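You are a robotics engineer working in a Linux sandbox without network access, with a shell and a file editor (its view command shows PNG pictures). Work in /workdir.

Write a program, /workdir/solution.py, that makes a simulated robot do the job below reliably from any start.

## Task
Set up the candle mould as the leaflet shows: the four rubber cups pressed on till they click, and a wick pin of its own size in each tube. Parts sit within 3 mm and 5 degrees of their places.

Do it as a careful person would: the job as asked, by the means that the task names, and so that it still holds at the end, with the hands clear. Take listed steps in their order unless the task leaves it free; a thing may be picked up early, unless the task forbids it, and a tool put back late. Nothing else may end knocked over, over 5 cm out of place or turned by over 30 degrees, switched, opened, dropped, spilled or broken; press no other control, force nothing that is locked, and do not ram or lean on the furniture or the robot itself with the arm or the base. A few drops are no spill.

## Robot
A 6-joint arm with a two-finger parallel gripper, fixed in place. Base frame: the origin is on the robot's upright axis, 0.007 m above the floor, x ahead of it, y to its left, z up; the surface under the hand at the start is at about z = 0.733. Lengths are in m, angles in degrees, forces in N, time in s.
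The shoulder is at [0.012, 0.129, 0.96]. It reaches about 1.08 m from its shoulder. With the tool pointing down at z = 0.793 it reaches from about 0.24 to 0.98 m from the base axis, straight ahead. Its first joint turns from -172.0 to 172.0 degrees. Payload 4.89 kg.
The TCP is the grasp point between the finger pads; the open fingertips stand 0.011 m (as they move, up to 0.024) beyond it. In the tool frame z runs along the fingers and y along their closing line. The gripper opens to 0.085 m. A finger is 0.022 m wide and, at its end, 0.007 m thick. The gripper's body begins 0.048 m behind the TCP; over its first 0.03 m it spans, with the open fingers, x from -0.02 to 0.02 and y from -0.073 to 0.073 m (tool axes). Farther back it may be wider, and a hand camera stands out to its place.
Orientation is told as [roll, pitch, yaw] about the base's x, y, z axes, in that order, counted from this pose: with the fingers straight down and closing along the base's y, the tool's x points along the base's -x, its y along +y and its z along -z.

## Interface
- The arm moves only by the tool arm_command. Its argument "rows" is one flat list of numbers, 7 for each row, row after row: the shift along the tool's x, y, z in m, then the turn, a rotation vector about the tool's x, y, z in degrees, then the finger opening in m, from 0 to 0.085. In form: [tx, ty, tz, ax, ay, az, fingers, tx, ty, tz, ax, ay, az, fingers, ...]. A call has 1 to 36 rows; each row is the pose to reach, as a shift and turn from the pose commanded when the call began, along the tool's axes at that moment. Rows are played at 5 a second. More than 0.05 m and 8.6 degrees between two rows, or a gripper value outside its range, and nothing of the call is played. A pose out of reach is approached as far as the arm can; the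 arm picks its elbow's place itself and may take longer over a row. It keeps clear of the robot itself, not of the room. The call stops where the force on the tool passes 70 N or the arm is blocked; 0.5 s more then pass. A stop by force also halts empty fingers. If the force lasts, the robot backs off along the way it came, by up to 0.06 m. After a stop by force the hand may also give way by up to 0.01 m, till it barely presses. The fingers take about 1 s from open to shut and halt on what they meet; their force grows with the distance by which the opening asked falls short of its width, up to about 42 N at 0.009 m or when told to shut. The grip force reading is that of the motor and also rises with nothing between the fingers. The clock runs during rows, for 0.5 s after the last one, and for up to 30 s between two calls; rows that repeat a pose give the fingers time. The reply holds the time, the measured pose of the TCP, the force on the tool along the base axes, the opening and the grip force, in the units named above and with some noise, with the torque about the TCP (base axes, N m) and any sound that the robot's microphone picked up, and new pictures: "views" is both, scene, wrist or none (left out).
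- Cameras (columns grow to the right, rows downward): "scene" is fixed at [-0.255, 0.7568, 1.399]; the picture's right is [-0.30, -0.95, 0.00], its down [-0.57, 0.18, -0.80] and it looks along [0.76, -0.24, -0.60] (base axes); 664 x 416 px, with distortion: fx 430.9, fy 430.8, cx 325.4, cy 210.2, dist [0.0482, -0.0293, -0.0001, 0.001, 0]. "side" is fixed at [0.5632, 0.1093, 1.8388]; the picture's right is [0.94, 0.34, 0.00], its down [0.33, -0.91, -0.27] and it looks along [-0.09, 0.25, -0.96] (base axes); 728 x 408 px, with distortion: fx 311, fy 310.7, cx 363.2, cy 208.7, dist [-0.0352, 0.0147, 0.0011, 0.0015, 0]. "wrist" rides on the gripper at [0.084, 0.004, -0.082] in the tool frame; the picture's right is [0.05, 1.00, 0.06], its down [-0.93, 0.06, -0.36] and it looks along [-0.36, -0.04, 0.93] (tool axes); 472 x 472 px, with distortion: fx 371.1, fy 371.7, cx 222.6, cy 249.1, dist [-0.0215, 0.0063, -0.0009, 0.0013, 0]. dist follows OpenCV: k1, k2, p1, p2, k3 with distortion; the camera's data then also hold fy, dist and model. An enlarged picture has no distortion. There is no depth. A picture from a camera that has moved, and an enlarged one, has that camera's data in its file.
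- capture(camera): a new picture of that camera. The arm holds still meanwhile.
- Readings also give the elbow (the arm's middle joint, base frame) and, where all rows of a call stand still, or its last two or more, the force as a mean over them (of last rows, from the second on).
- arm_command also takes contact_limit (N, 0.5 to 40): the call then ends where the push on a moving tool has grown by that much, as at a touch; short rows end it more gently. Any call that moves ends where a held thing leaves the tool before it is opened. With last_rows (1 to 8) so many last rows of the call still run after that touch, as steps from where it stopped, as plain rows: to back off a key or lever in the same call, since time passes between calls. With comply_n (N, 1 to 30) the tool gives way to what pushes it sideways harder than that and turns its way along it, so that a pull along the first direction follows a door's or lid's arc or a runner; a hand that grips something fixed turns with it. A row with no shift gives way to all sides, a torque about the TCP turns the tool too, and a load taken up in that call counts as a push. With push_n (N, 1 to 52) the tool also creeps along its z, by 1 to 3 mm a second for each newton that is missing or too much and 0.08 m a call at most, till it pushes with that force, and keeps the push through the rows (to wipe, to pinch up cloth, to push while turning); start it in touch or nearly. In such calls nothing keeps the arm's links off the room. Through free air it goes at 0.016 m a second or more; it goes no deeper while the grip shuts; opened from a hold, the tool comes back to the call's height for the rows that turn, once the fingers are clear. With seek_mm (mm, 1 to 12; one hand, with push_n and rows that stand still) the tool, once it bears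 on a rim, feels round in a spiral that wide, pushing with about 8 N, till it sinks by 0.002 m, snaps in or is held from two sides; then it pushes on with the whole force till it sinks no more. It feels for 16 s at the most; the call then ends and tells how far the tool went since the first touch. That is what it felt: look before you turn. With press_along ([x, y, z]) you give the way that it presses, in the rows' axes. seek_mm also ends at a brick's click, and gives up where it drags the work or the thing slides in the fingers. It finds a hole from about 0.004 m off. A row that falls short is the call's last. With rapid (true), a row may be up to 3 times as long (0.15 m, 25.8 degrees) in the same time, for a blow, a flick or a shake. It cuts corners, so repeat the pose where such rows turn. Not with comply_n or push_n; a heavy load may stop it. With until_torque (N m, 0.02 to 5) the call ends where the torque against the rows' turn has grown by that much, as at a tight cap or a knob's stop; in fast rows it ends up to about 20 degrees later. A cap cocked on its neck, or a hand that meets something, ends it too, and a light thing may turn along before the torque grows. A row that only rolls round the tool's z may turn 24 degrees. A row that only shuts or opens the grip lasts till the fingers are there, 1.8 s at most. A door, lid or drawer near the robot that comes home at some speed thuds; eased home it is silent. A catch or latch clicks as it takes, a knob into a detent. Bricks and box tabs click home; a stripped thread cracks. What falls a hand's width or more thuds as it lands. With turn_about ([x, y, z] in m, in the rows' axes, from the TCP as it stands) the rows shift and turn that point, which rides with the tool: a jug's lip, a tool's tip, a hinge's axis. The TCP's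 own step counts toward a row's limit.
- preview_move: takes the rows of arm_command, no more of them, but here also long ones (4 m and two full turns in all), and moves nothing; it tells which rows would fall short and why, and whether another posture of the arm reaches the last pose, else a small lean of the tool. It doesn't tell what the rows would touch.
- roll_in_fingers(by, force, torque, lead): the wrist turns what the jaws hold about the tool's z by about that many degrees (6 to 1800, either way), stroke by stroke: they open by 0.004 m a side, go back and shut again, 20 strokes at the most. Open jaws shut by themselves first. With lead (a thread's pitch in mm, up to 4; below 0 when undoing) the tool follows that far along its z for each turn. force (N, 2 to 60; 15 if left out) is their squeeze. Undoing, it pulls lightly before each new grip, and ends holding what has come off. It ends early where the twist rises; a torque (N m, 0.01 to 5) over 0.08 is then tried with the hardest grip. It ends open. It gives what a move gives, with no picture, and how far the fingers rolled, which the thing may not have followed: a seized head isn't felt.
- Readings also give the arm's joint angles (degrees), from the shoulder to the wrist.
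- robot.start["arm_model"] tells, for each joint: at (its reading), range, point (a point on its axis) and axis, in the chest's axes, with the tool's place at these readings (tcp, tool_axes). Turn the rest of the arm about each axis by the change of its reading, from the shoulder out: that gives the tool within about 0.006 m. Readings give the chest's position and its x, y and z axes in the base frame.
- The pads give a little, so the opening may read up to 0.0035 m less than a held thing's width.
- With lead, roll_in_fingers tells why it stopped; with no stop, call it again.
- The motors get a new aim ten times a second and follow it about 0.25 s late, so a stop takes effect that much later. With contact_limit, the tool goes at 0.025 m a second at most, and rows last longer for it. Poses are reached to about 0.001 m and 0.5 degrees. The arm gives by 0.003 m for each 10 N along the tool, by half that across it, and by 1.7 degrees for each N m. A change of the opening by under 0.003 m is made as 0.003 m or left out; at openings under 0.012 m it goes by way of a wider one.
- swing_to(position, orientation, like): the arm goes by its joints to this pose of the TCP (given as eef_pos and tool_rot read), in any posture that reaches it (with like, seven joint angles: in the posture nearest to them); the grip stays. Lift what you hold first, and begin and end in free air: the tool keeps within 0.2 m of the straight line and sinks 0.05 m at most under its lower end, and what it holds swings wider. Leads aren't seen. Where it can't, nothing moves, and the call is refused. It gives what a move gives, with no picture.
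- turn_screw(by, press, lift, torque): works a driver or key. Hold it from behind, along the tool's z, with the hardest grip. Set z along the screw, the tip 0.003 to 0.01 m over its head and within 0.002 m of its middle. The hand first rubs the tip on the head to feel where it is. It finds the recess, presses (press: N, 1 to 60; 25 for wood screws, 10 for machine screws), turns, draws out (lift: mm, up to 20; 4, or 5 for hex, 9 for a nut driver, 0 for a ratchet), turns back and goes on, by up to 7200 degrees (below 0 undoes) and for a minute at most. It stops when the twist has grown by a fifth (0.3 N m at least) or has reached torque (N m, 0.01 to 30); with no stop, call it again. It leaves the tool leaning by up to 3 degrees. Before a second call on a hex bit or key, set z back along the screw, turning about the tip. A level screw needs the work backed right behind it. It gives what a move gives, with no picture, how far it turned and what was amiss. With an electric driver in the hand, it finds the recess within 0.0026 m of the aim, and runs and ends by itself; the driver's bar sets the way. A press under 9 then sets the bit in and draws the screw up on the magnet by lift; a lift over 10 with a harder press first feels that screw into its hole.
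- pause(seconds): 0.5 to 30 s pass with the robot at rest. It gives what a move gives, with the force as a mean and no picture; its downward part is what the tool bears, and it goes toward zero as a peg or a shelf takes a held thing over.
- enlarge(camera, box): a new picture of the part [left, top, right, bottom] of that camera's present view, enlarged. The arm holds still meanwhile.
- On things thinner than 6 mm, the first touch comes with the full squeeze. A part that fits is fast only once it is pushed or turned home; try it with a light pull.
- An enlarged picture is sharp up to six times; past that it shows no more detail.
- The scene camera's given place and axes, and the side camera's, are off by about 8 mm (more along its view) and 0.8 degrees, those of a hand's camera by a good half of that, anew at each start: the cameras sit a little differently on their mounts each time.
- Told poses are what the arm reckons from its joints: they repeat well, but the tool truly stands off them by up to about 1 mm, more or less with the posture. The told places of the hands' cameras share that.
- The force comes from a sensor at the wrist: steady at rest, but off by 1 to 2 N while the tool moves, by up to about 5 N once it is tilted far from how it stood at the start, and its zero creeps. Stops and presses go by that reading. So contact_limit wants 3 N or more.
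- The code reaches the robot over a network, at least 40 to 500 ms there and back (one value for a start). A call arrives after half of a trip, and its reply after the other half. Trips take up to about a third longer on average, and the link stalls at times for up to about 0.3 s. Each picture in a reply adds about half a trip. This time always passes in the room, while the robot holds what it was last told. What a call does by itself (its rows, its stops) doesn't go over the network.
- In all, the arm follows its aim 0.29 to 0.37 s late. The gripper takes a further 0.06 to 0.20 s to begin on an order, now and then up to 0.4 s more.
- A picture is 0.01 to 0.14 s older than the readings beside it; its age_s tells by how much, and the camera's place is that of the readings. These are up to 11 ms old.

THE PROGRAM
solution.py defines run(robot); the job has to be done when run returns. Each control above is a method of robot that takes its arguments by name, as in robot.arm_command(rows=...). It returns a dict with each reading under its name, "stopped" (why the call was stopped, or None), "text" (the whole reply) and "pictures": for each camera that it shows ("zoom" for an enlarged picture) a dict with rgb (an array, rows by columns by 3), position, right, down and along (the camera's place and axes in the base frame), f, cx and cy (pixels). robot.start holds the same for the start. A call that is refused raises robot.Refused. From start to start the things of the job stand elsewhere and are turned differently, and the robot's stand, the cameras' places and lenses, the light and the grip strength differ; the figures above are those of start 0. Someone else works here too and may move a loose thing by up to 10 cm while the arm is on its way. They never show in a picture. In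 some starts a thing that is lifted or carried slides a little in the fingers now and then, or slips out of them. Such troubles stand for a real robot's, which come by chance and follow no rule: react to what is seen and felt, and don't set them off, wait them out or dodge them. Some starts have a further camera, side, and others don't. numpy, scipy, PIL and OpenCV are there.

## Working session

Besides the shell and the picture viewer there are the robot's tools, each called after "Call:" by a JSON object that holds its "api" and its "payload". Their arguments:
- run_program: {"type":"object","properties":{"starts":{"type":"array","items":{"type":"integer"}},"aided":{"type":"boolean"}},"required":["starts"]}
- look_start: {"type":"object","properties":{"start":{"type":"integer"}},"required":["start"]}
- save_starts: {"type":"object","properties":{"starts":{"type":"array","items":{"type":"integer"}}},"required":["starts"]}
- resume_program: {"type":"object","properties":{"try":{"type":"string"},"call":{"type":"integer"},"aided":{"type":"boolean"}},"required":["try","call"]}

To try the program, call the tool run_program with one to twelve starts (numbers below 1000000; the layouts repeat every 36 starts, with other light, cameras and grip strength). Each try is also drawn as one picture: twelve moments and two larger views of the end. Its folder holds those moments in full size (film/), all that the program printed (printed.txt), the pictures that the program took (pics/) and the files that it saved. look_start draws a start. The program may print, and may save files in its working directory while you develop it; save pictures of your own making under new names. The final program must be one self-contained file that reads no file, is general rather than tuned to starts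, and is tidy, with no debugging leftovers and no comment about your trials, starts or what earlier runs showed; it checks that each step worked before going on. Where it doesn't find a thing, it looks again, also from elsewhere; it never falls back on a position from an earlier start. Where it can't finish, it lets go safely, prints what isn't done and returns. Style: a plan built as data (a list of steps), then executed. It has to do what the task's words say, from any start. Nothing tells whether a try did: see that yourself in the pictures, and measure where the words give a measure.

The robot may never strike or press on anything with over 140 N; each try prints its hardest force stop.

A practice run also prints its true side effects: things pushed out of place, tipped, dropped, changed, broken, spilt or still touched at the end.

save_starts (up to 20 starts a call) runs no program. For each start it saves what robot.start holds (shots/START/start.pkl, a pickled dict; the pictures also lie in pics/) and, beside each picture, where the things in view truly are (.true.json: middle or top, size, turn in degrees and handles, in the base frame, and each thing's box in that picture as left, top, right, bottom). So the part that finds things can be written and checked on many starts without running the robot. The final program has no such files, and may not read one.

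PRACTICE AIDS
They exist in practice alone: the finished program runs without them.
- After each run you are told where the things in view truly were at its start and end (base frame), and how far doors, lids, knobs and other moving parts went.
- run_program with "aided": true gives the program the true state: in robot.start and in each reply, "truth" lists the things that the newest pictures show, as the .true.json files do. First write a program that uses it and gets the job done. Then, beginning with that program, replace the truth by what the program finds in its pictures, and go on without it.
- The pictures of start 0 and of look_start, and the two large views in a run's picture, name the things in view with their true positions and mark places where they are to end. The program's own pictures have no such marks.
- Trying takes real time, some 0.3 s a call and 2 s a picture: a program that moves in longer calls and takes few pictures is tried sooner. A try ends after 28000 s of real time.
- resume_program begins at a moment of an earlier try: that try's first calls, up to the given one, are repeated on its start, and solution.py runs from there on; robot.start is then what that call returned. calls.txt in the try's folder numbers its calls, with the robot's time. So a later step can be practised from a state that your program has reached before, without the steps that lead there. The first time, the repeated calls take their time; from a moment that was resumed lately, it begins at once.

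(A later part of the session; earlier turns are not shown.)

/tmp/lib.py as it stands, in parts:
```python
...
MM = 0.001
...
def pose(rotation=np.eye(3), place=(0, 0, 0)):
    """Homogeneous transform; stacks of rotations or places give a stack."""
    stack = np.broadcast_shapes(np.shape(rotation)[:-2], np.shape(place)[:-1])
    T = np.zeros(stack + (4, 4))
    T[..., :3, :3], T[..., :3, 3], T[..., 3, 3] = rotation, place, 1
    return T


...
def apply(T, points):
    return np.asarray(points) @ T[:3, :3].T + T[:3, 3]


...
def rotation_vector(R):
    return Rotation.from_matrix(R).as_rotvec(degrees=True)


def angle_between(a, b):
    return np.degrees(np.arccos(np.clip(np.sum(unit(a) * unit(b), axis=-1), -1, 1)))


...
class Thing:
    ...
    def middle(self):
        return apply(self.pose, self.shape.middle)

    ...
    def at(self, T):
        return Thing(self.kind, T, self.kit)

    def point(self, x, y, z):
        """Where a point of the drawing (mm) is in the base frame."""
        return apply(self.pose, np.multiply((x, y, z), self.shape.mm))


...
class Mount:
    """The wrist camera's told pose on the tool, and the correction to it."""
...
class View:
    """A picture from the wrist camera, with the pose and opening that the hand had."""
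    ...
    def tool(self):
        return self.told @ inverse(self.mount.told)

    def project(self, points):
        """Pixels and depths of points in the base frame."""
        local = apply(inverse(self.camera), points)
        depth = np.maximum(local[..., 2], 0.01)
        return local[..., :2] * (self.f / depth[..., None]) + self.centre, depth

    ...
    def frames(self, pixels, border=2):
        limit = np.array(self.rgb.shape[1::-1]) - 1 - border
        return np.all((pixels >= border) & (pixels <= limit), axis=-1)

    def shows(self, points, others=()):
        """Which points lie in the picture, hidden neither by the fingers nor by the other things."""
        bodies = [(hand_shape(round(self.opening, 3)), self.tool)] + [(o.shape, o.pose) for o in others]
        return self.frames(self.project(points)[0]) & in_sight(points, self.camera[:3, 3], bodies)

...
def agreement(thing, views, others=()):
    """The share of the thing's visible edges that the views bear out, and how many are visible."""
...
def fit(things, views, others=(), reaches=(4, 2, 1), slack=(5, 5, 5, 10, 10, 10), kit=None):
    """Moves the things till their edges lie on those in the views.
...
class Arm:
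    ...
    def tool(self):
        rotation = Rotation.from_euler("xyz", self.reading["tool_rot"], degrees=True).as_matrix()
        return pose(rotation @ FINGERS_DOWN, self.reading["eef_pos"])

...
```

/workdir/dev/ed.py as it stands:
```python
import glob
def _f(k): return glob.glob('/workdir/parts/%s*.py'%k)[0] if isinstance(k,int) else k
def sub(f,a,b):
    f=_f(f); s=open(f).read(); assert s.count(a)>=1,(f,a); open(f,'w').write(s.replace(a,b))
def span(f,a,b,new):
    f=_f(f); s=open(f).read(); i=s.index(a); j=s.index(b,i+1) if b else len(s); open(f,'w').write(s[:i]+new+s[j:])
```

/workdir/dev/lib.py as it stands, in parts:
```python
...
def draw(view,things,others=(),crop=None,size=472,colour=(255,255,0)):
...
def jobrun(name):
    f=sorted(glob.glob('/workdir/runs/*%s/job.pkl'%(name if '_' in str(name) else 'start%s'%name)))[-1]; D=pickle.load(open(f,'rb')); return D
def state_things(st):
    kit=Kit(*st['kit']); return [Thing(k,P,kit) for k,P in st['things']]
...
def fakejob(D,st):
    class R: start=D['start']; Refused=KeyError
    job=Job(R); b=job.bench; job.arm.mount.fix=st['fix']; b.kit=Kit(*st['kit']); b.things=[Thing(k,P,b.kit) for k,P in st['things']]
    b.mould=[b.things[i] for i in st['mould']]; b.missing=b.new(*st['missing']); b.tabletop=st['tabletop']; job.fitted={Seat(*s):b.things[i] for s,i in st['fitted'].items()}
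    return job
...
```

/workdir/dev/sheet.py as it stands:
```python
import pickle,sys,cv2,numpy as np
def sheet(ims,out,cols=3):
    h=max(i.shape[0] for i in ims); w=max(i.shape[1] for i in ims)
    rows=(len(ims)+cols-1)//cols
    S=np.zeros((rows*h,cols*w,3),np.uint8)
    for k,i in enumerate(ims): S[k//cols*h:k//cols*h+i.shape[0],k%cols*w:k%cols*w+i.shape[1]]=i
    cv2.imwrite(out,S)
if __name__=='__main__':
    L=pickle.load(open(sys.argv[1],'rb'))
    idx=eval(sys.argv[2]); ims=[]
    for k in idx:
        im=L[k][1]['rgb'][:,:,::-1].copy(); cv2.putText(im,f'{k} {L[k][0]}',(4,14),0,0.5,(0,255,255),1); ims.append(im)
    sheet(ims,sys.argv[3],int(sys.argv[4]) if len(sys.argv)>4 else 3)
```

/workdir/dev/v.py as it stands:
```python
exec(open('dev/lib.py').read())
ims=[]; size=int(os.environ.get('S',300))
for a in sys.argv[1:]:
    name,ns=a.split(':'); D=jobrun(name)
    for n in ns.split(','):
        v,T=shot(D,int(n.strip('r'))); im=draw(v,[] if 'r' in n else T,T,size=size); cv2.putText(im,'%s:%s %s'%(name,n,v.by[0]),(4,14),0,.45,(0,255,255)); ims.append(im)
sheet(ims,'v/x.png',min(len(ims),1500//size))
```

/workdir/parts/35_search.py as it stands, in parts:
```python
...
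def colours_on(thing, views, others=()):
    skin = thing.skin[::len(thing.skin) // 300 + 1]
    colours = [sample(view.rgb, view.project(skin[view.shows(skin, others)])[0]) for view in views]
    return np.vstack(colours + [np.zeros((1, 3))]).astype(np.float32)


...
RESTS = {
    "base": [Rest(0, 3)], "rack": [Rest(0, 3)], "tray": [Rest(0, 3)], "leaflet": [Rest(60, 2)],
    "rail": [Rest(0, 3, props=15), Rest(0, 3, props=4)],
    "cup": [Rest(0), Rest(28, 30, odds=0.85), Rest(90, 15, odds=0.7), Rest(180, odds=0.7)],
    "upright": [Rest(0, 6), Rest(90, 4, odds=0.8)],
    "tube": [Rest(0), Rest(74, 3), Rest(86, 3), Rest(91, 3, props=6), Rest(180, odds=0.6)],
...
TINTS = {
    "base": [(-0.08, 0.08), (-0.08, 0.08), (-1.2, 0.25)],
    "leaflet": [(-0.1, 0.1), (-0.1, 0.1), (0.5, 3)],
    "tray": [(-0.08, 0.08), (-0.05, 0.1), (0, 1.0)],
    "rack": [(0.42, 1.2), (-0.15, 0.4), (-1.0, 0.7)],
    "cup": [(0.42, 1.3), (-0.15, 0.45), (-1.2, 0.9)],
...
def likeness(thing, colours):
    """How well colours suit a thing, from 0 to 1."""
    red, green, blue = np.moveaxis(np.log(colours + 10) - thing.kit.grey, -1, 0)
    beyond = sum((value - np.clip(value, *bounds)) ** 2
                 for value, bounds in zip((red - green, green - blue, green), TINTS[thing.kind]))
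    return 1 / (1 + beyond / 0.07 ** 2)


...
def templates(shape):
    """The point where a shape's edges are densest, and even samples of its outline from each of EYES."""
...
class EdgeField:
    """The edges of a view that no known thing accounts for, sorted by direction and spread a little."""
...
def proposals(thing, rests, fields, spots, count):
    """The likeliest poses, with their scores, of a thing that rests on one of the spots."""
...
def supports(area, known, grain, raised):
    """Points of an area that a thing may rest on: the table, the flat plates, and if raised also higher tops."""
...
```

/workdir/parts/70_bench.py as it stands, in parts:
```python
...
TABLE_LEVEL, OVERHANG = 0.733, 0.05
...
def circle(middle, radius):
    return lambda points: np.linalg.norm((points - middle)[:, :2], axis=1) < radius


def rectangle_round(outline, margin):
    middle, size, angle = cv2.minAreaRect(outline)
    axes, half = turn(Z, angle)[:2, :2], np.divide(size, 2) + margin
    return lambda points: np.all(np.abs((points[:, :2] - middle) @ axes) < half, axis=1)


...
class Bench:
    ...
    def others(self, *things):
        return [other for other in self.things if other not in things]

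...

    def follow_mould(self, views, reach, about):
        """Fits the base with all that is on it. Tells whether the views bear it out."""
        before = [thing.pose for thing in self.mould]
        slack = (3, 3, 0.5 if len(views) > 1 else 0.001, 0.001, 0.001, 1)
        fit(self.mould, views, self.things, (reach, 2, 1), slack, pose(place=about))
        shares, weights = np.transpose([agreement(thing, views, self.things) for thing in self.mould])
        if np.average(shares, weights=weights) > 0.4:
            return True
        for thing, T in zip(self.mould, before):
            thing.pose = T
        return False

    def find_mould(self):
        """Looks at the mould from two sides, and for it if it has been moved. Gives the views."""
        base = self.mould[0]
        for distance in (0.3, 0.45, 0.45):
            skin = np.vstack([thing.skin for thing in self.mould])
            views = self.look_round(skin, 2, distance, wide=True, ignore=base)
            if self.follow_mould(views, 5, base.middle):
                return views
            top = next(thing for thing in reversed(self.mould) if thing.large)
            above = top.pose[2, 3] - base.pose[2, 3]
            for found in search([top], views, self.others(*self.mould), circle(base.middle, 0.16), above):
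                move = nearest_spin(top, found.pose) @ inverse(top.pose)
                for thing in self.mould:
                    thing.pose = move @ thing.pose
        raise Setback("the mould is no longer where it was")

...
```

View /workdir/runs/032_start96/film.png

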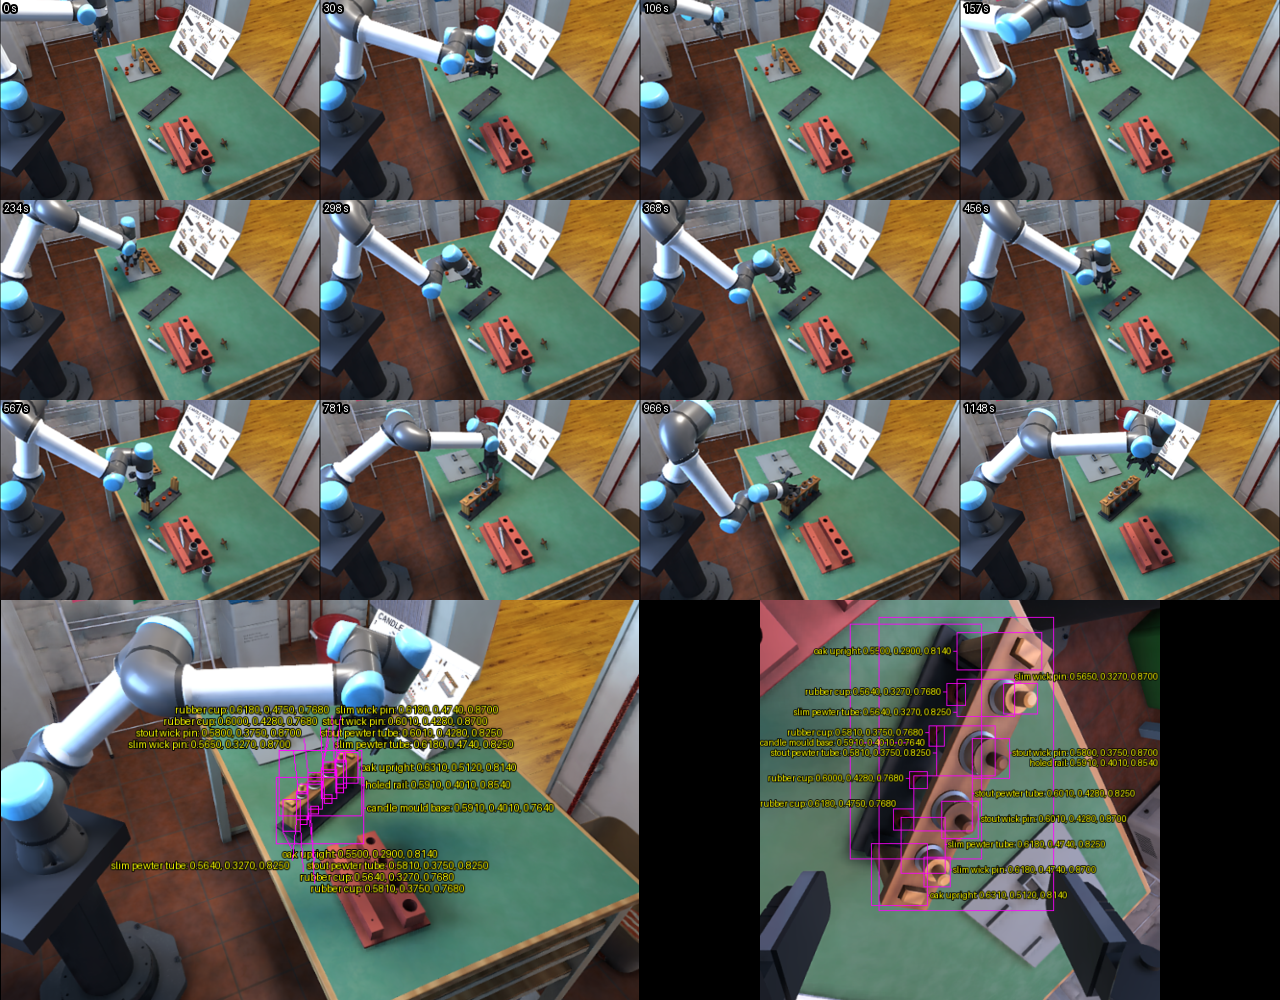

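```bash
cd /workdir && grep -n -A32 "== fit the slim tube at +81" runs/032_start97/out.txt | cut -c1-150; grep -n -A40 "== fit the slim pin at +81" runs/032_start97/out.txt | cut -c1-150; S=420 python dev/v.py "032_start97:94,96,97,98,101,102,141,142"
```

```text
145: 702 == fit the slim tube at +81 mm call 366
146- 710 inspect slim tube[0.531 0.268 0.755]/87 [0.4 -1.1 -0.5] v92:0.65/172 v93:0.76/195 
147- 710 take cost 3.9 hold 0 tilt 17>70 open +22 call 370
148- 718   lower short -0.2 
149- 723   held [0.3 0.2] -0.3 w-2.0/18N v94:0.57/172 v95:0.84/133 
150- 731   held [0 0] -0.1 w-2.0/17N v96:0.90/132 
151- 731   mould [-3.2 -2.7 0] v96:0.72/228 
152- 737   lower short 4.0 touch
153- 748   mould [0 0 0] v98:0.22/970 !
154- 748 inspect slim tube[0.457 0.443 0.819]/0 [-3.8 -3.9 0.9] v97:0.82/156 v98:0.80/150 
155- 748   NOT in place slim tube 81 [3.7 2.4 0.7][0 0 0]  
156- 748 take cost 0.7 hold 0 tilt 0>0 open +14 call 389
157- 754   lower short 0.4 
158- 759   held [-0.3 0.9] 0.3 w-1.6/17N v99:0.79/135 v100:0.76/96 
159- 768   held [0 0.1] -0.0 w-1.6/16N v101:0.78/116 
160- 768   mould [0 0 0] v101:0.17/380 !
161- 782   lower short 0.3 
162- 794   mould [3.1 2.2 0.4] v103:0.60/2441 
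163- 794 SETBACK the mould was moved  call 418
164- 801 inspect slim tube[0.516 0.621 0.797]/0 [0.5 0.9 0] v104:0.80/162 v105:0.76/186 
165- 801 take cost 0.7 hold 0 tilt 0>0 open +14 call 422
166- 810   lower short -0.8 
167- 814   held [0.4 0.3] -0.0 w-1.6/17N v106:0.75/156 v107:0.75/114 
168- 822   held [-0.8 -0.5] -0.0 w-1.6/18N v108:0.74/113 
169- 822   mould [0.9 1 0] v108:0.71/322 
170- 828   lower short 1.7 touch
171- 838   mould [0.1 0.4 0.2] v110:0.57/1016 
172- 838 inspect slim tube[0.459 0.442 0.819]/0 [0.8 -0.8 0.8] v109:0.72/152 v110:0.77/135 
173- 838   in_place slim tube 81 [-1.6 0.3 0.4][0 0 0]  
174- 838 == fit the stout pin at -29 mm call 441
175- 845 inspect stout pin[0.712 0.181 0.781]/11 [-0.4 -0.7 -0.2] v111:0.75/161 v112:0.73/164 
176- 845 take cost 0.6 hold 0 tilt 11>0 open +22 call 445
177- 852   lower short 0.1 
207: 976 == fit the slim pin at +81 mm call 512
208- 983 inspect slim pin[0.649 0.205 0.757]/110 [-0.4 -0.8 -0.6] v132:0.78/159 v133:0.85/155 
209- 983 take cost 8.3 hold 1 tilt 14>25 open +22 call 516
210- 990   lower short 0.3 
211- 995   held [0.5 0.5] -0.3 w-0.2/22N v134:0.83/150 v135:0.84/129 
212-1007   held [0 0] 0.0 w-0.2/22N v136:0.81/127 
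213-1011   lower short 0.9 touch
214-1021 inspect slim pin[0.516 0.621 0.751]/74 [1.2 1.8 0.1] v137:0.82/155 v138:0.81/152 
215-1021 take cost 2.4 hold 0 tilt 24>50 open +32 call 533
216-1028   lower short 0.4 
217-1033   held [-0.1 -0.1] -0.1 w-0.0/23N v139:0.86/117 v140:0.80/51 
218-1039   held [0 0] 0.1 w-0.0/23N v141:0.74/51 
219-1039   mould [0 0 0] v141:0.22/173 !
220-1056   lower short -0.1 
221-1068   mould [2.1 1.2 -0.2] v143:0.70/2734 
222-1068 SETBACK the mould was moved  call 562
223-1075 inspect slim pin[0.516 0.62 0.751]/75 [0.8 -0.4 -0.2] v144:0.77/155 v145:0.74/131 
224-1075 take cost 2.4 hold 0 tilt 25>50 open +32 call 566
225-1081   lower short -0.1 
226-1085   held [0 0] 0.0 w-0.4/24N v146:0.86/117 v147:0.80/52 
227-1092   held [-0.1 -0.1] -0.1 w-0.4/23N v148:0.73/50 
228-1092   mould [1.7 0.4 0] v148:0.69/176 
229-1096   lower short 3.2 touch
230-1105   mould [-1 -0.3 -0.4] v150:0.77/801 
231-1105 inspect slim pin[0.458 0.442 0.862]/0 [0.7 0.6 -0.7] v149:0.81/104 v150:0.85/90 
232-1105   in_place slim pin 81 [-1.4 0.3 0.2][0 0 0]  
233-1105 == check the finished mould call 585
234-1115   mould [-1.9 -0.7 1.4] v152:0.59/2914 
235-1115   in_place upright -122 [1 0.7 0.8][0 0 -0.2] v152:0.64/169 
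236-1115   in_place upright 122 [-1.7 0.2 -0.5][0.7 1.3 -2.7] v152:0.54/153 
237-1115   in_place rail 0 [-0.3 -0.3 -0.6][0 0 -0.1] v152:0.48/444 
238-1115   in_place stout tube -29 [-0.5 0.8 1.1][0 0 0] v152:0.68/209 
239-1115   in_place stout tube 29 [-1 0.8 1.4][0 0 0] v152:0.61/242 
240-1115   in_place slim tube -81 [-0.6 0.5 1][0 0 0] v152:0.70/195 
241-1115   in_place slim tube 81 [-2.1 0.9 1][0 0 0] v152:0.67/189 
242-1115   in_place stout pin -29 [-0.5 0.7 0.7][0 0 0] v152:0.74/267 
243-1115   NOT in place stout pin 29 [-0.4 -1.8 -1.1][0 0 0] v152:0.58/176 
244-1123   mould [0.4 0.8 -0.6] v154:0.67/1131 
245-1123 inspect stout pin[0.506 0.457 0.862]/0 [0.9 -1.8 -0.2] v153:0.75/145 v154:0.81/116 
246-1123   in_place stout pin 29 [-1.1 -0.6 -0.7][0 0 0]  
247-1123   in_place slim pin -81 [-1.5 0.3 1.3][0 0 0] v152:0.77/192 
```

View /workdir/v/x.png

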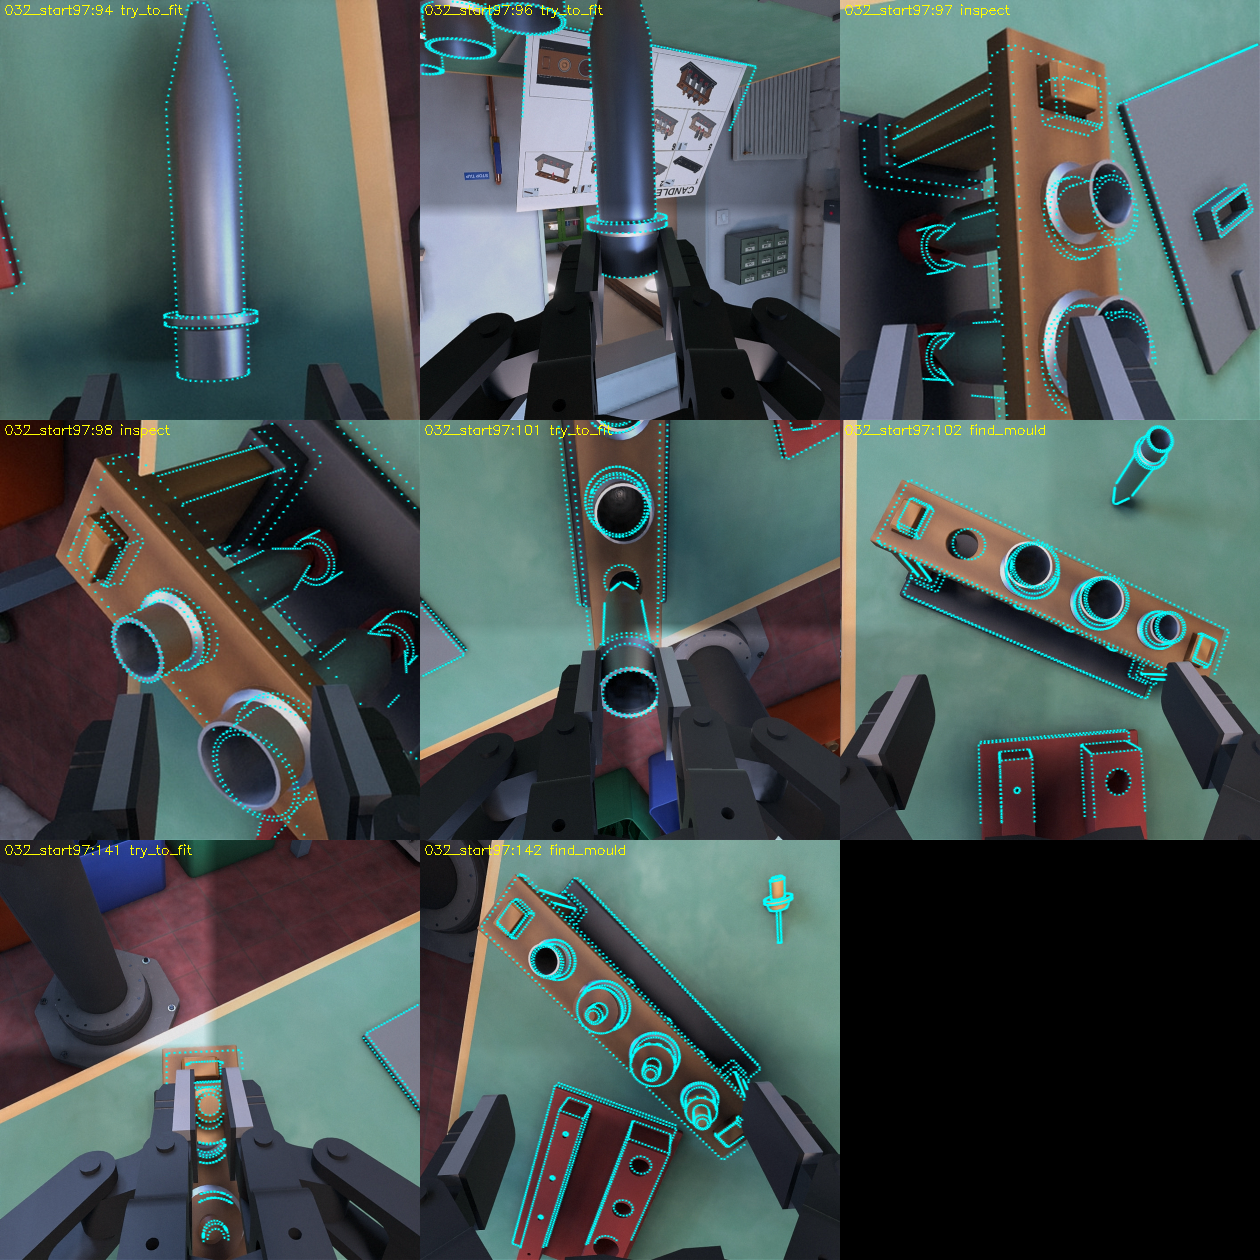

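```bash
cd /workdir && cat > dev/t23.py <<'E'
exec(open('dev/lib.py').read())
D=jobrun('032_start97')
print('fix',D['shots'][96]['state']['fix'][:3,3]/MM,rotation_vector(D['shots'][96]['state']['fix'][:3,:3]),D['shots'][96]['state']['kit'][:2])
for ns in ([97,98],[101],[141]):
    st=D['shots'][ns[-1]]['state']
    for reaches,slack in (((3,2,1),3),((5,2,1),3),((5,3,2,1),3),((7,4,2,1),3),((9,5,2,1),3),((9,5,2,1),6),((12,6,3,2,1),6)):
        job=fakejob(D,st); b=job.bench; V=[]
        for n in ns:
            d=D['shots'][n]; v=View.__new__(View); v.__dict__.update(d,rgb=cv2.imdecode(d['jpg'],1),mount=Mount(st['told'],st['fix']),_tones={}); V.append(v)
        if st['held'] is not None: b.things[st['held']].pose=V[0].tool@st['in_hand']
        base=b.mould[0]; about=base.point(81,0,60); P=base.pose.copy()
        fit(b.mould,V,b.things,reaches,(slack,slack,.5 if len(V)>1 else .001,.001,.001,1),pose(place=about))
        sh,w=np.transpose([agreement(t,V,b.things) for t in b.mould])
        print(ns,reaches,slack,((base.point(81,0,60)-about)@P[:3,:3]/MM).round(1),rotation_vector(base.pose[:3,:3]@P[:3,:3].T).round(1),'%.2f/%.0f'%(np.average(sh,weights=w),w.sum()))
E
python dev/t23.py; grep -h " mould \[" runs/032_start97/out.txt | awk '{printf "%s%s%s ", $3,","$4,","$5}' | cut -c1-1200; echo; for d in runs/03[012]_*; do echo -n "$(basename $d) "; grep -h " mould \[" $d/out.txt | tr -d '[]' | awk '{r=sqrt($3*$3+$4*$4); s+=r*r; n++; if(r>m)m=r} END{printf "rms %.1f max %.1f\n", sqrt(s/n), m}'; done
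```

```text
fix [ 3.48543302  3.04585411 -6.09417414] [-0.23382135 -0.20203576  0.1897431 ] (0.9617293971974429, 0.7424591270280761)
[97, 98] (3, 2, 1) 3 [ 1.1  0.1 -0.6] [ 0.  -0.   0.2] 0.27/980
[97, 98] (5, 2, 1) 3 [ 1.   0.6 -0.5] [ 0.  -0.   0.2] 0.27/978
[97, 98] (5, 3, 2, 1) 3 [ 2.   0.6 -0.3] [0.  0.  0.3] 0.29/983
[97, 98] (7, 4, 2, 1) 3 [4.5 3.4 0.8] [-0.  -0.   0.4] 0.65/1009
[97, 98] (9, 5, 2, 1) 3 [5.  3.7 0.3] [-0.  -0.   0.5] 0.60/1010
[97, 98] (9, 5, 2, 1) 6 [5.  3.7 0.3] [-0.  -0.   0.5] 0.60/1010
[97, 98] (12, 6, 3, 2, 1) 6 [5.  3.7 0.3] [-0.  -0.   0.5] 0.60/1011
[101] (3, 2, 1) 3 [0.6 1.9 0. ] [-0.   0.   2.1] 0.25/388
[101] (5, 2, 1) 3 [1.  2.2 0. ] [0.  0.  1.8] 0.28/389
[101] (5, 3, 2, 1) 3 [1.4 2.2 0. ] [-0.  -0.   1.6] 0.28/395
[101] (7, 4, 2, 1) 3 [2.6 2.7 0. ] [-0.  -0.   0.9] 0.37/399
[101] (9, 5, 2, 1) 3 [4.2 2.9 0. ] [-0.   0.   0.2] 0.82/407
[101] (9, 5, 2, 1) 6 [4.2 2.9 0. ] [-0.   0.   0.2] 0.81/407
[101] (12, 6, 3, 2, 1) 6 [4.2 2.9 0. ] [-0.   0.   0.2] 0.82/407
[141] (3, 2, 1) 3 [0.2 1.4 0. ] [-0.  -0.   0.2] 0.28/181
[141] (5, 2, 1) 3 [0.2 1.3 0. ] [-0.  -0.   0.5] 0.27/178
[141] (5, 3, 2, 1) 3 [0.2 1.7 0. ] [-0.  -0.   0.5] 0.28/183
[141] (7, 4, 2, 1) 3 [0.2 1.7 0. ] [-0.  -0.   0.4] 0.28/182
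[141] (9, 5, 2, 1) 3 [3.5 2.5 0. ] [0.  0.  0.6] 0.72/176
[141] (9, 5, 2, 1) 6 [3.6 2.5 0. ] [-0.   0.   0.6] 0.72/176
[141] (12, 6, 3, 2, 1) 6 [3.6 2.5 0. ] [-0.   0.   0.6] 0.71/176
[-1.2,0.3,0] [-0.3,-0.1,0.1] [0,-0.1,-0.1] [1.1,0.5,0] [-1.1,-0.3,0.2] [0.2,-0.2,0] [0.8,0.3,0] [-0.9,-0.1,-0.2] [0.2,0.2,0] [0.9,-0.2,0] [-0.3,0.1,0.6] [0.1,0,0] [-0.2,-1.5,0] [0.4,0.7,-0.2] [1.2,1.2,0] [-0.3,0.9,0.5] [-0.9,0.6,0] [1,0,0] [-1.1,-0.2,1.1] [1.2,-0.1,0] [0.5,0.1,-0.5] [0.1,-1.3,0] [-1.4,0.6,-0.7] [-3.2,-2.7,0] [0,0,0] [0,0,0] [3.1,2.2,0.4] [0.9,1,0] [0.1,0.4,0.2] [0,-0.7,0] [-0.1,-0.2,-0.4] [1.2,0.4,0] [-2.4,0.2,0.7] [-0.4,0.4,0] [-0.4,-0.4,-0.7] [0,0,0] [2.1,1.2,-0.2] [1.7,0.4,0] [-1,-0.3,-0.4] [-1.9,-0.7,1.4] [0.4,0.8,-0.6] 

030_start87 rms 0.7 max 1.6
030_start88 rms 0.8 max 1.6
030_start89 rms 0.6 max 1.4
030_start90 rms 0.7 max 2.2
031_start91 rms 0.7 max 1.8
031_start92 rms 0.7 max 1.5
031_start93 rms 0.4 max 1.3
031_start94 rms 0.6 max 1.2
032_start95 rms 0.7 max 2.3
032_start96 rms 0.5 max 1.1
032_start97 rms 1.4 max 4.2
032_start98 rms 0.8 max 2.5
```

```bash
cd /workdir && sed -n 36,105p parts/35_search.py; cat > dev/t24.py <<'E'
# recalibration with more views
exec(open('dev/lib.py').read())
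def mk(D,n,m):
    d=D['shots'][n]; v=View.__new__(View); v.__dict__.update(d,rgb=cv2.imdecode(d['jpg'],1),mount=m,_tones={}); return v
def show(tag,m,kit): print(tag,(m.fix[:3,3]/MM).round(1),rotation_vector(m.fix[:3,:3]).round(2),'scale %.4f'%kit.scale)
for name in sys.argv[1:]:
    D=jobrun(name); st=[s for t,s in D['states'] if s][0]
    job=fakejob(D,st); b=job.bench; m=Mount(st['told'],st['fix']); V=[mk(D,n,m) for n in range(14)]
    show(name,m,b.kit)
    print('  base',*['%.2f'%agreement(b.things[0],[v],b.things)[0] for v in V],' pads',*['%.2f'%agreement(Thing('pads',v.tool,b.kit),[v])[0] for v in V[7:]],'z %.4f'%b.things[0].middle[2])
    fit(b.things[:1],V[:10],b.things,(2,1.5,1),(3,3,3,.001,.001,1),kit=b.kit); show('  again',m,b.kit); print('z %.4f'%b.things[0].middle[2])
    # the last two views and the inspect views of the last pin
    st=D['states'][-1][1]; job=fakejob(D,st); b=job.bench; m=Mount(st['told'],st['fix'])
    c=[s for t,s in D['states'] if 'stout tube at -29' in t][0]['calls']
    ns=[n for n,d in enumerate(D['shots']) if d['state'] and d['state']['calls']>c]
    V=[mk(D,n,m) for n in ns]; frame_=[t for t in b.mould if t.kind in('base','rail','cup','upright')]
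    V=[v for v in V if agreement(frame_[-1],[v],b.mould)[1]>60]; V.sort(key=lambda v:v.opening)
    fit(frame_,V,b.mould,(5,3,2,1.5,1),(3,3,3,.001,.001,1),kit=b.kit); show('  late %d'%len(V),m,b.kit); print('z %.4f'%b.things[0].middle[2],[round(v.opening,3) for v in V[-3:]])
E
timeout 500 python dev/t24.py 032_start97 032_start98 032_start95
```

```text
    """The pixels of the base's four bright studs, in their order, or None."""
    height = level + 16 * MM
    per_mm = view.f * MM / view.project(view.on_level(view.centre, height))[1]
    red = np.log(cv2.GaussianBlur(view.rgb[..., 0].astype(np.float32), (0, 0), 1.8 * per_mm) + 15)
    ring = disc(9 * per_mm)
    ring = ring - cv2.erode(ring, disc(1), borderValue=0)
    lone = (red - cv2.dilate(red, ring)) * (red == cv2.dilate(red, disc(5 * per_mm)))
    rows, columns = np.nonzero(lone > 0.12)
    order = np.argsort(-lone[rows, columns])[:60]
    pixels, strength = np.column_stack([columns, rows])[order], lone[rows, columns][order]
    spots = view.on_level(pixels, height)
    shares = (np.array(STUDS)[:, None] - STUDS[0]) / np.ptp(STUDS)
    best, found = 0, None
    for a, b in combinations(spots, 2):
        if 0.82 < np.linalg.norm(b - a) / (np.ptp(STUDS) * MM) < 1.12:
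            misses = np.linalg.norm((a + shares * (b - a))[:, None] - spots, axis=-1)
            row = misses.argmin(1)
            merit = strength[row].min() * (1 - misses.min(1).max() / (3.5 * MM))
            if merit > best:
                best, found = merit, pixels[row]
    return found if best > 0.1 else None


def gauge_base(views, level):
    """Finds the base by its studs, and with it the kit's scale, the table and the camera's mount."""
    rows = [(view, row) for view in views if (row := stud_row(view, level)) is not None]
    if not rows:
        return None
    spots = [view.on_level(row, level + 16 * MM) for view, row in rows]
    centres = np.mean(spots, axis=1)
    usual = np.linalg.norm(centres[:, None] - centres, axis=-1).sum(1).argmin()
    along = spots[usual][-1] - spots[usual][0]
    rows = [(view, row[np.argsort(seen @ along)]) for (view, row), seen in zip(rows, spots)
            if np.linalg.norm(seen.mean(0) - centres[usual]) < 0.05]
    mount = views[0].mount
    base = Thing("base", pose(), Kit(1, level))
    guess = np.r_[np.zeros(6), centres[usual][:2], level, bearing(along), 0.96]
    spread = np.r_[4 * MM, 4 * MM, 8 * MM, [0.008] * 3, 0.05, 0.05, 0.015, 10, 0.05]

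    def misses(changes):
        values = guess + changes * spread
        mount.fix = pose(Rotation.from_rotvec(values[3:6]).as_matrix(), values[:3])
        base.pose, base.kit.scale = pose(turn(Z, values[9]), values[6:9]), values[10]
        studs = apply(base.pose, np.array([(x, 0, 16.5) for x in STUDS]) * MM * base.kit.scale)
        return np.r_[np.ravel([view.project(studs)[0] - row for view, row in rows]), changes]

    misses(least_squares(misses, np.zeros(len(guess)), loss="soft_l1").x)
    fit([base], [view for view, _ in rows], (), (5, 3, 2, 1.5, 1), (5, 5, 5, 0.01, 0.01, 3), kit=base.kit)
    base.kit.level = base.pose[2, 3]
    base.kit.grey = np.median(np.log(colours_on(base, [view for view, _ in rows]) + 10), axis=0)
    return base


def colours_on(thing, views, others=()):
    skin = thing.skin[::len(thing.skin) // 300 + 1]
    colours = [sample(view.rgb, view.project(skin[view.shows(skin, others)])[0]) for view in views]
    return np.vstack(colours + [np.zeros((1, 3))]).astype(np.float32)


def table_outline(views, known):
    """The outline of what the views show of the table's top, which has one tint."""
    span = np.arange(-1.4, 1.4, 0.01)
    ground = np.stack([*np.meshgrid(span, span), np.full((len(span),) * 2, known[0].kit.level)], axis=-1)
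    tints = np.full((len(views), *ground.shape[:2], 2), np.nan, np.float32)
    for view, tint in zip(views, tints):
        pixels = view.project(ground)[0]
        seen = view.frames(pixels)
        seen[seen] = view.shows(ground[seen], known)
        tint[seen] = np.diff(np.log(view.tones(3, pixels[seen])), axis=-1)
    between = cv2.convexHull(np.float32(np.vstack([thing.skin[:, :2] for thing in known])))
032_start97 [ 3.5  3.  -6.1] [-0.23 -0.2   0.19] scale 0.9617
  base 0.66 0.72 0.72 0.72 0.61 0.00 0.00 0.71 0.68 0.73 0.53 0.30 0.05 0.00  pads 0.75 0.75 0.78 0.73 0.73 0.75 0.79 z 0.7578
  again [ 3.3  3.2 -6.2] [-0.18 -0.16  0.05] scale 0.9621
z 0.7576
  late 32 [ 3.1  3.5 -6.7] [-0.32 -0.05  0.09] scale 0.9566
z 0.7601 [0.085, 0.085, 0.085]
032_start98 [-0.4  2.8  0.1] [ 0.09 -0.06 -0.21] scale 0.9522
  base 0.79 0.81 0.80 0.77 0.10 0.00 0.00 0.73 0.72 0.70 0.68 0.71 0.74 0.00  pads 0.88 0.90 0.87 0.94 0.87 0.87 0.90 z 0.7597
  again [-0.4  2.8  0.1] [ 0.12 -0.05 -0.22] scale 0.9525
z 0.7596
  late 23 [-0.7  2.5 -0.4] [-0.02  0.09 -0.25] scale 0.9512
z 0.7607 [0.042, 0.085, 0.085]
032_start95 [-0.8 -0.1 -9.9] [ 0.09 -0.29 -0.15] scale 0.9289
  base 0.00 0.00 0.71 0.75 0.79 0.77 0.74 0.72 0.69 0.73 0.66 0.71 0.01 0.67  pads 0.83 0.92 0.91 0.91 0.79 0.79 0.90 z 0.7631
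  again [-0.8 -0.1 -9.9] [ 0.11 -0.3  -0.16] scale 0.9289
z 0.7631
  late 25 [-0.3 -0.5 -9.8] [-0.05 -0.44 -0.07] scale 0.9246
z 0.7665 [0.041, 0.085, 0.085]
```

```bash
cd /workdir && python - <<'E'
exec(open('dev/ed.py').read())
span(70,"    def follow_mould(","    def find_mould(",'''    def follow_mould(self, views, reach, about):
        """Fits the base with all that is on it, from farther off if need be. Tells whether the views bear it out."""
        slack = (3, 3, 0.5 if len(views) > 1 else 0.001, 0.001, 0.001, 1)
        best, found = 0.4, []
        for reaches in ((reach, 2, 1), (10, 5, 2, 1)):
            parts = [thing.at(thing.pose) for thing in self.mould]
            scene = parts + self.others(*self.mould)
            fit(parts, views, scene, reaches, slack, pose(place=about))
            shares, weights = np.transpose([agreement(part, views, scene) for part in parts])
            if (share := np.average(shares, weights=weights)) > best:
                best, found = share, parts
            if best > 0.6:
                break
        for thing, part in zip(self.mould, found):
            thing.pose = part.pose
        return bool(found)

''')
E
cat > dev/t25.py <<'E'
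exec(open('dev/lib.py').read())
def mk(D,n,m):
    d=D['shots'][n]; v=View.__new__(View); v.__dict__.update(d,rgb=cv2.imdecode(d['jpg'],1),mount=m,_tones={}); return v
D=jobrun(sys.argv[1]); st=[s for t,s in D['states'] if s][0]
job=fakejob(D,st); b=job.bench; m=Mount(st['told'],st['fix']); V=[mk(D,n,m) for n in range(14)]
known=[t for t in b.things if t.large]; area=lambda p: circle(np.zeros(3),1.2)(p)&rectangle_round(b.tabletop,OVERHANG)(p)
print(cv2.minAreaRect(b.tabletop))
grain=.8*MM; spots=supports(area,known,grain,True); few=spots[::len(spots)//300+1]
framed=[few[view.frames(view.project(few)[0])] for view in V]
fields=[EdgeField(view,known,grain,part.mean(0)) for view,part in zip(V,framed) if len(part)]
cups=[t for t in b.things if t.kind=='cup']; cup=cups[0]; anchor,_=templates(cup.shape)
anchors=spots+Z*anchor[2]
seen=np.array([f.shows(anchors) for f in fields]); shares=seen/(seen.sum(0)+.3)
promise=np.sum([f.promise(cup,anchors) for f in fields]*shares,axis=0)
for c in cups:
    A=apply(c.pose,anchor); i=np.linalg.norm(anchors-A,axis=1).argmin(); print(A.round(3),'promise',promise[i],promise.max(),'rank',(promise>promise[i]).sum(),np.linalg.norm(anchors[i]-A),seen[:,i].sum())
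im=np.zeros((700,700,3),np.uint8); px=lambda p:((p[...,:2]+.15)*500).astype(int)
im[tuple(px(spots).clip(0,699).T)]=40
top=np.argsort(-promise)[:2500]; im[tuple(px(spots[top]).clip(0,699).T)]=(0,0,255)
cv2.polylines(im,[px(b.tabletop)[...,::-1].copy()],True,(0,255,0))
for t in b.things:
    if t.large: cv2.polylines(im,[cv2.convexHull(px(t.skin)[:,::-1].copy())],True,(255,255,0))
for c in cups: cv2.circle(im,tuple(int(x) for x in px(c.middle)[::-1]),8,(255,255,255))
cv2.imwrite('v/x.png',im)
for s,p in proposals(cup,RESTS['cup'],fields,spots,16): print(round(s,3),p.middle.round(3),round(angle_between(p.axis,Z)))
E
timeout 500 python dev/t25.py 032_start96
```

```text
((0.6950001120567322, 0.5749999284744263), (0.763675332069397, 1.1596550941467285), 45.0)
[0.228 0.571 0.758] promise 0.01011179538354987 0.01906751290611599 rank 4731 0.0011161352742933978 6
[0.296 0.589 0.766] promise 0.006934363720199418 0.01906751290611599 rank 12799 0.0004171928788125248 6
[0.31  0.631 0.766] promise 0.006676750287177071 0.01906751290611599 rank 13431 0.0010172749148489723 6
[0.315 0.55  0.766] promise 0.008314669147015563 0.01906751290611599 rank 9063 0.0004437999477956281 6
0.304 [0.953 0.267 0.762] 28
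0.289 [0.966 0.267 0.758] 0
0.201 [0.337 0.334 0.758] 0
0.201 [0.846 0.121 0.766] 0
0.2 [0.773 0.077 0.762] 28
0.198 [0.774 0.078 0.761] 90
0.196 [0.355 1.091 0.761] 90
0.191 [0.844 0.128 0.77 ] 28
0.186 [0.396 1.132 0.761] 90
0.183 [0.103 0.871 0.761] 90
0.183 [0.385 0.318 0.762] 28
0.182 [0.01  0.684 0.761] 90
0.178 [0.375 1.112 0.762] 28
0.176 [0.322 1.062 0.758] 0
0.175 [0.325 0.337 0.762] 28
0.174 [0.006 0.682 0.762] 28
```

View /workdir/v/x.png

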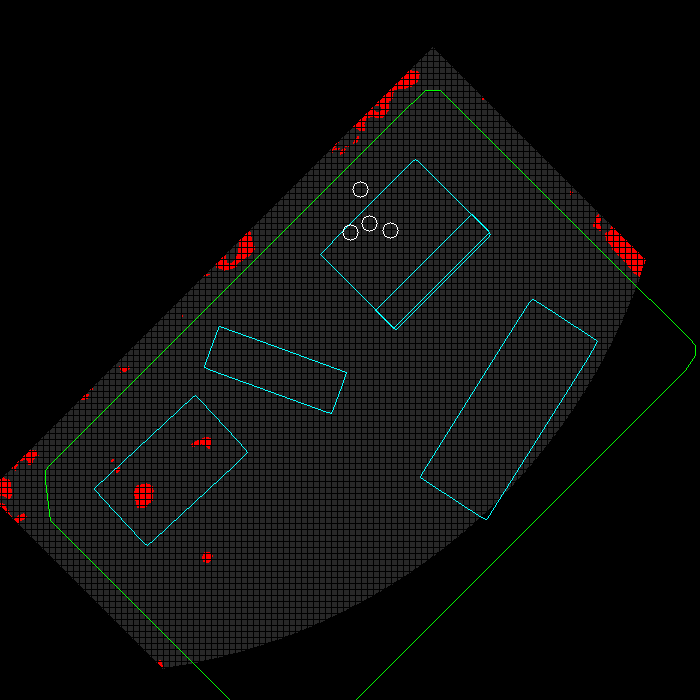

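```bash
cd /workdir && cat > dev/t26.py <<'E'
exec(open('dev/lib.py').read())
def mk(D,n,m):
    d=D['shots'][n]; v=View.__new__(View); v.__dict__.update(d,rgb=cv2.imdecode(d['jpg'],1),mount=m,_tones={}); return v
for name in sys.argv[1:]:
    D=jobrun(name); st=[s for t,s in D['states'] if s][0]
    job=fakejob(D,st); b=job.bench; m=Mount(st['told'],st['fix']); V=[mk(D,n,m) for n in range(14)]
    known=[t for t in b.things if t.large]; area=lambda p: circle(np.zeros(3),1.2)(p)&rectangle_round(b.tabletop,.05)(p)
    grain=.8*MM; spots=supports(area,known,grain,True); few=spots[::len(spots)//300+1]; inner=rectangle_round(b.tabletop,.0)(spots); mid=rectangle_round(b.tabletop,.015)(spots)
    framed=[few[view.frames(view.project(few)[0])] for view in V]
    fields=[EdgeField(view,known,grain,part.mean(0)) for view,part in zip(V,framed) if len(part)]
    out=[]
    for kind in ('cup','stout pin','slim pin'):
        cups=[t for t in b.things if t.kind==kind]; cup=cups[0]; anchor,_=templates(cup.shape)
        anchors=np.vstack([spots+Z*.011,[apply(c.pose,anchor) for c in cups]])
        seen=np.array([f.shows(anchors) for f in fields]); shares=seen/(seen.sum(0)+.3)
        promise=np.sum([f.promise(cup,anchors) for f in fields]*shares,axis=0); p=promise[len(spots):].min(); q=promise[:len(spots)]>p
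        out.append('%s %d/%d/%d'%(kind,(q&inner).sum(),(q&mid).sum(),q.sum()))
    print(name,*out,flush=True)
E
ls -d runs/0[23]*/job.pkl | cut -d/ -f2 | grep -v -e 026_ -e 029_ -e start94 | tail -24 | xargs -P 2 -n 12 timeout 560 python dev/t26.py
```

```text
028_start86 cup 116/116/116 stout pin 32/32/32 slim pin 14/14/14
024_start73 cup 58/58/58 stout pin 49/49/56 slim pin 9/9/9
025_start75 cup 48/48/48 stout pin 2/2/2 slim pin 21/21/21
030_start87 cup 17/17/17 stout pin 36/36/36 slim pin 9/9/9
025_start76 cup 54/54/54 stout pin 16/16/16 slim pin 102/102/102
030_start88 cup 51/51/51 stout pin 14/14/14 slim pin 26/27/27
025_start77 cup 21/21/47 stout pin 26/26/241 slim pin 5/5/5
030_start89 cup 45/45/45 stout pin 11/11/11 slim pin 3/3/3
030_start90 cup 17/17/17 stout pin 55/55/59 slim pin 6/6/6
025_start78 cup 63/63/63 stout pin 10/10/10 slim pin 10/10/10
027_start79 cup 20/20/20 stout pin 8/8/8 slim pin 22/22/22
031_start91 cup 100/100/100 stout pin 4/4/4 slim pin 16/16/16
027_start80 cup 97/97/97 stout pin 61/113/134 slim pin 9/26/26
031_start92 cup 10/10/10 stout pin 38/38/38 slim pin 5/5/5
027_start81 cup 34/34/34 stout pin 105/105/215 slim pin 23/23/23
031_start93 cup 31/31/31 stout pin 11/11/11 slim pin 33/33/33
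027_start82 cup 69/69/69 stout pin 13/13/13 slim pin 39/39/39
032_start95 cup 35/35/35 stout pin 24/24/24 slim pin 177/177/177
028_start83 cup 6/6/6 stout pin 26/26/26 slim pin 8/8/8
032_start96 cup 2924/3155/13481 stout pin 66/66/292 slim pin 23/23/23
028_start84 cup 69/69/69 stout pin 14/14/14 slim pin 46/46/46
032_start97 cup 67/67/67 stout pin 15/15/15 slim pin 12/12/12
028_start85 cup 176/176/176 stout pin 5/5/5 slim pin 26/26/26
032_start98 cup 16/16/16 stout pin 3/3/3 slim pin 14/14/14
```

```bash
cd /workdir && cat > dev/t27.py <<'E'
exec(open('dev/lib.py').read())
def mk(D,n,m):
    d=D['shots'][n]; v=View.__new__(View); v.__dict__.update(d,rgb=cv2.imdecode(d['jpg'],1),mount=m,_tones={}); return v
R={}
for name in sys.argv[1:]:
  try:
    D=jobrun(name); st=[s for t,s in D['states'] if s][0]
    T=state_things(st); m=Mount(st['told'],st['fix']); V=[mk(D,n,m) for n in range(14)]
    for kind in TINTS:
        C=np.vstack([colours_on(t,V,[o for o in T if o is not t]+[t])[:-1] for t in T if t.kind==kind]); t=[t for t in T if t.kind==kind][0]
        r,g,bl=np.median(np.log(C+10)-t.kit.grey,axis=0); L=np.log(C+10)-t.kit.grey
        R.setdefault(kind,[]).append((likeness(t,C).mean(),name[-2:],np.median(L[:,0]-L[:,1]),np.median(L[:,1]-L[:,2]),g))
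    if name.endswith(('96','95')): print(name,np.exp(T[0].kit.grey)-10)
    if name.endswith('96'): cv2.imwrite('v/x.png',np.hstack([draw(V[k],[],size=480) for k in (8,10,12)]))
  except Exception as e: print(name,repr(e))
for k,L in R.items():
    L.sort(); A=np.array([l[2:] for l in L]); print(k,len(L),TINTS[k],'min',A.min(0).round(2),'med',np.median(A,0).round(2),'max',A.max(0).round(2),'med like %.2f'%L[len(L)//2][0]); print('    ',*['%.2f@%s(%.2f %.2f %.2f)'%l for l in L[:3]])
E
ls -d runs/0[23]*/job.pkl | cut -d/ -f2 | grep -v -e 026_ -e 029_ -e start94 | tail -32 | xargs timeout 560 python dev/t27.py
```

```text
032_start95 [64.00001 65.      71.99999]
032_start96 [63.000015 68.000015 71.99999 ]
base 32 [(-0.08, 0.08), (-0.08, 0.08), (-1.2, 0.25)] min [nan nan nan] med [nan nan nan] max [nan nan nan] med like nan
     nan@54(nan nan nan) nan@66(nan nan nan) nan@67(nan nan nan)
leaflet 32 [(-0.1, 0.1), (-0.1, 0.1), (0.5, 3)] min [nan nan nan] med [nan nan nan] max [nan nan nan] med like nan
     nan@54(nan nan nan) nan@66(nan nan nan) nan@67(nan nan nan)
tray 32 [(-0.08, 0.08), (-0.05, 0.1), (0, 1.0)] min [nan nan nan] med [nan nan nan] max [nan nan nan] med like nan
     nan@54(nan nan nan) nan@66(nan nan nan) nan@67(nan nan nan)
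rack 32 [(0.42, 1.2), (-0.15, 0.4), (-1.0, 0.7)] min [nan nan nan] med [nan nan nan] max [nan nan nan] med like nan
     nan@54(nan nan nan) nan@66(nan nan nan) nan@67(nan nan nan)
cup 32 [(0.42, 1.3), (-0.15, 0.45), (-1.2, 0.9)] min [nan nan nan] med [nan nan nan] max [nan nan nan] med like nan
     nan@54(nan nan nan) nan@66(nan nan nan) nan@67(nan nan nan)
slim pin 32 [(0.08, 0.42), (0.2, 0.55), (-0.3, 1.2)] min [nan nan nan] med [nan nan nan] max [nan nan nan] med like nan
     nan@54(nan nan nan) nan@66(nan nan nan) nan@67(nan nan nan)
stout pin 32 [(0.08, 0.48), (0.08, 0.33), (-1.0, 0.5)] min [ 0.06  0.03 -0.5 ] med [ 0.23  0.15 -0.05] max [0.56 0.29 0.22] med like 0.67
     0.30@54(0.56 0.03 -0.50) 0.51@81(0.09 0.27 0.02) 0.56@92(0.06 0.09 -0.06)
rail 32 [(0.15, 0.45), (0.18, 0.55), (-0.5, 1.0)] min [nan nan nan] med [nan nan nan] max [nan nan nan] med like nan
     nan@54(nan nan nan) nan@66(nan nan nan) nan@67(nan nan nan)
upright 32 [(0.15, 0.45), (0.18, 0.55), (-0.5, 1.0)] min [nan nan nan] med [nan nan nan] max [nan nan nan] med like nan
     nan@54(nan nan nan) nan@66(nan nan nan) nan@67(nan nan nan)
slim tube 32 [(-0.3, 0.15), (-0.12, 0.12), (-3, 3)] min [-0.15 -0.12 -0.37] med [-0.06  0.01  0.35] max [0.37 0.11 0.67] med like 0.91
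     0.30@96(0.37 0.05 -0.37) 0.67@95(-0.09 0.05 0.37) 0.71@73(0.08 -0.02 0.02)
stout tube 32 [(-0.3, 0.15), (-0.12, 0.12), (-3, 3)] min [-0.23 -0.01  0.02] med [-0.16  0.03  0.27] max [0.11 0.09 0.47] med like 0.90
     0.67@87(0.11 0.00 0.30) 0.71@96(-0.03 0.04 0.07) 0.72@98(-0.04 -0.01 0.02)
numpy/_core/fromnumeric.py:3860: RuntimeWarning: Mean of empty slice.
  return _methods._mean(a, axis=axis, dtype=dtype,
numpy/_core/_methods.py:136: RuntimeWarning: invalid value encountered in divide
  ret = um.true_divide(
/workdir/dev/t27.py:12: RuntimeWarning: Mean of empty slice.
  R.setdefault(kind,[]).append((likeness(t,C).mean(),name[-2:],np.median(L[:,0]-L[:,1]),np.median(L[:,1]-L[:,2]),g))
numpy/_core/_methods.py:144: RuntimeWarning: invalid value encountered in divide
  ret = ret.dtype.type(ret / rcount)
```

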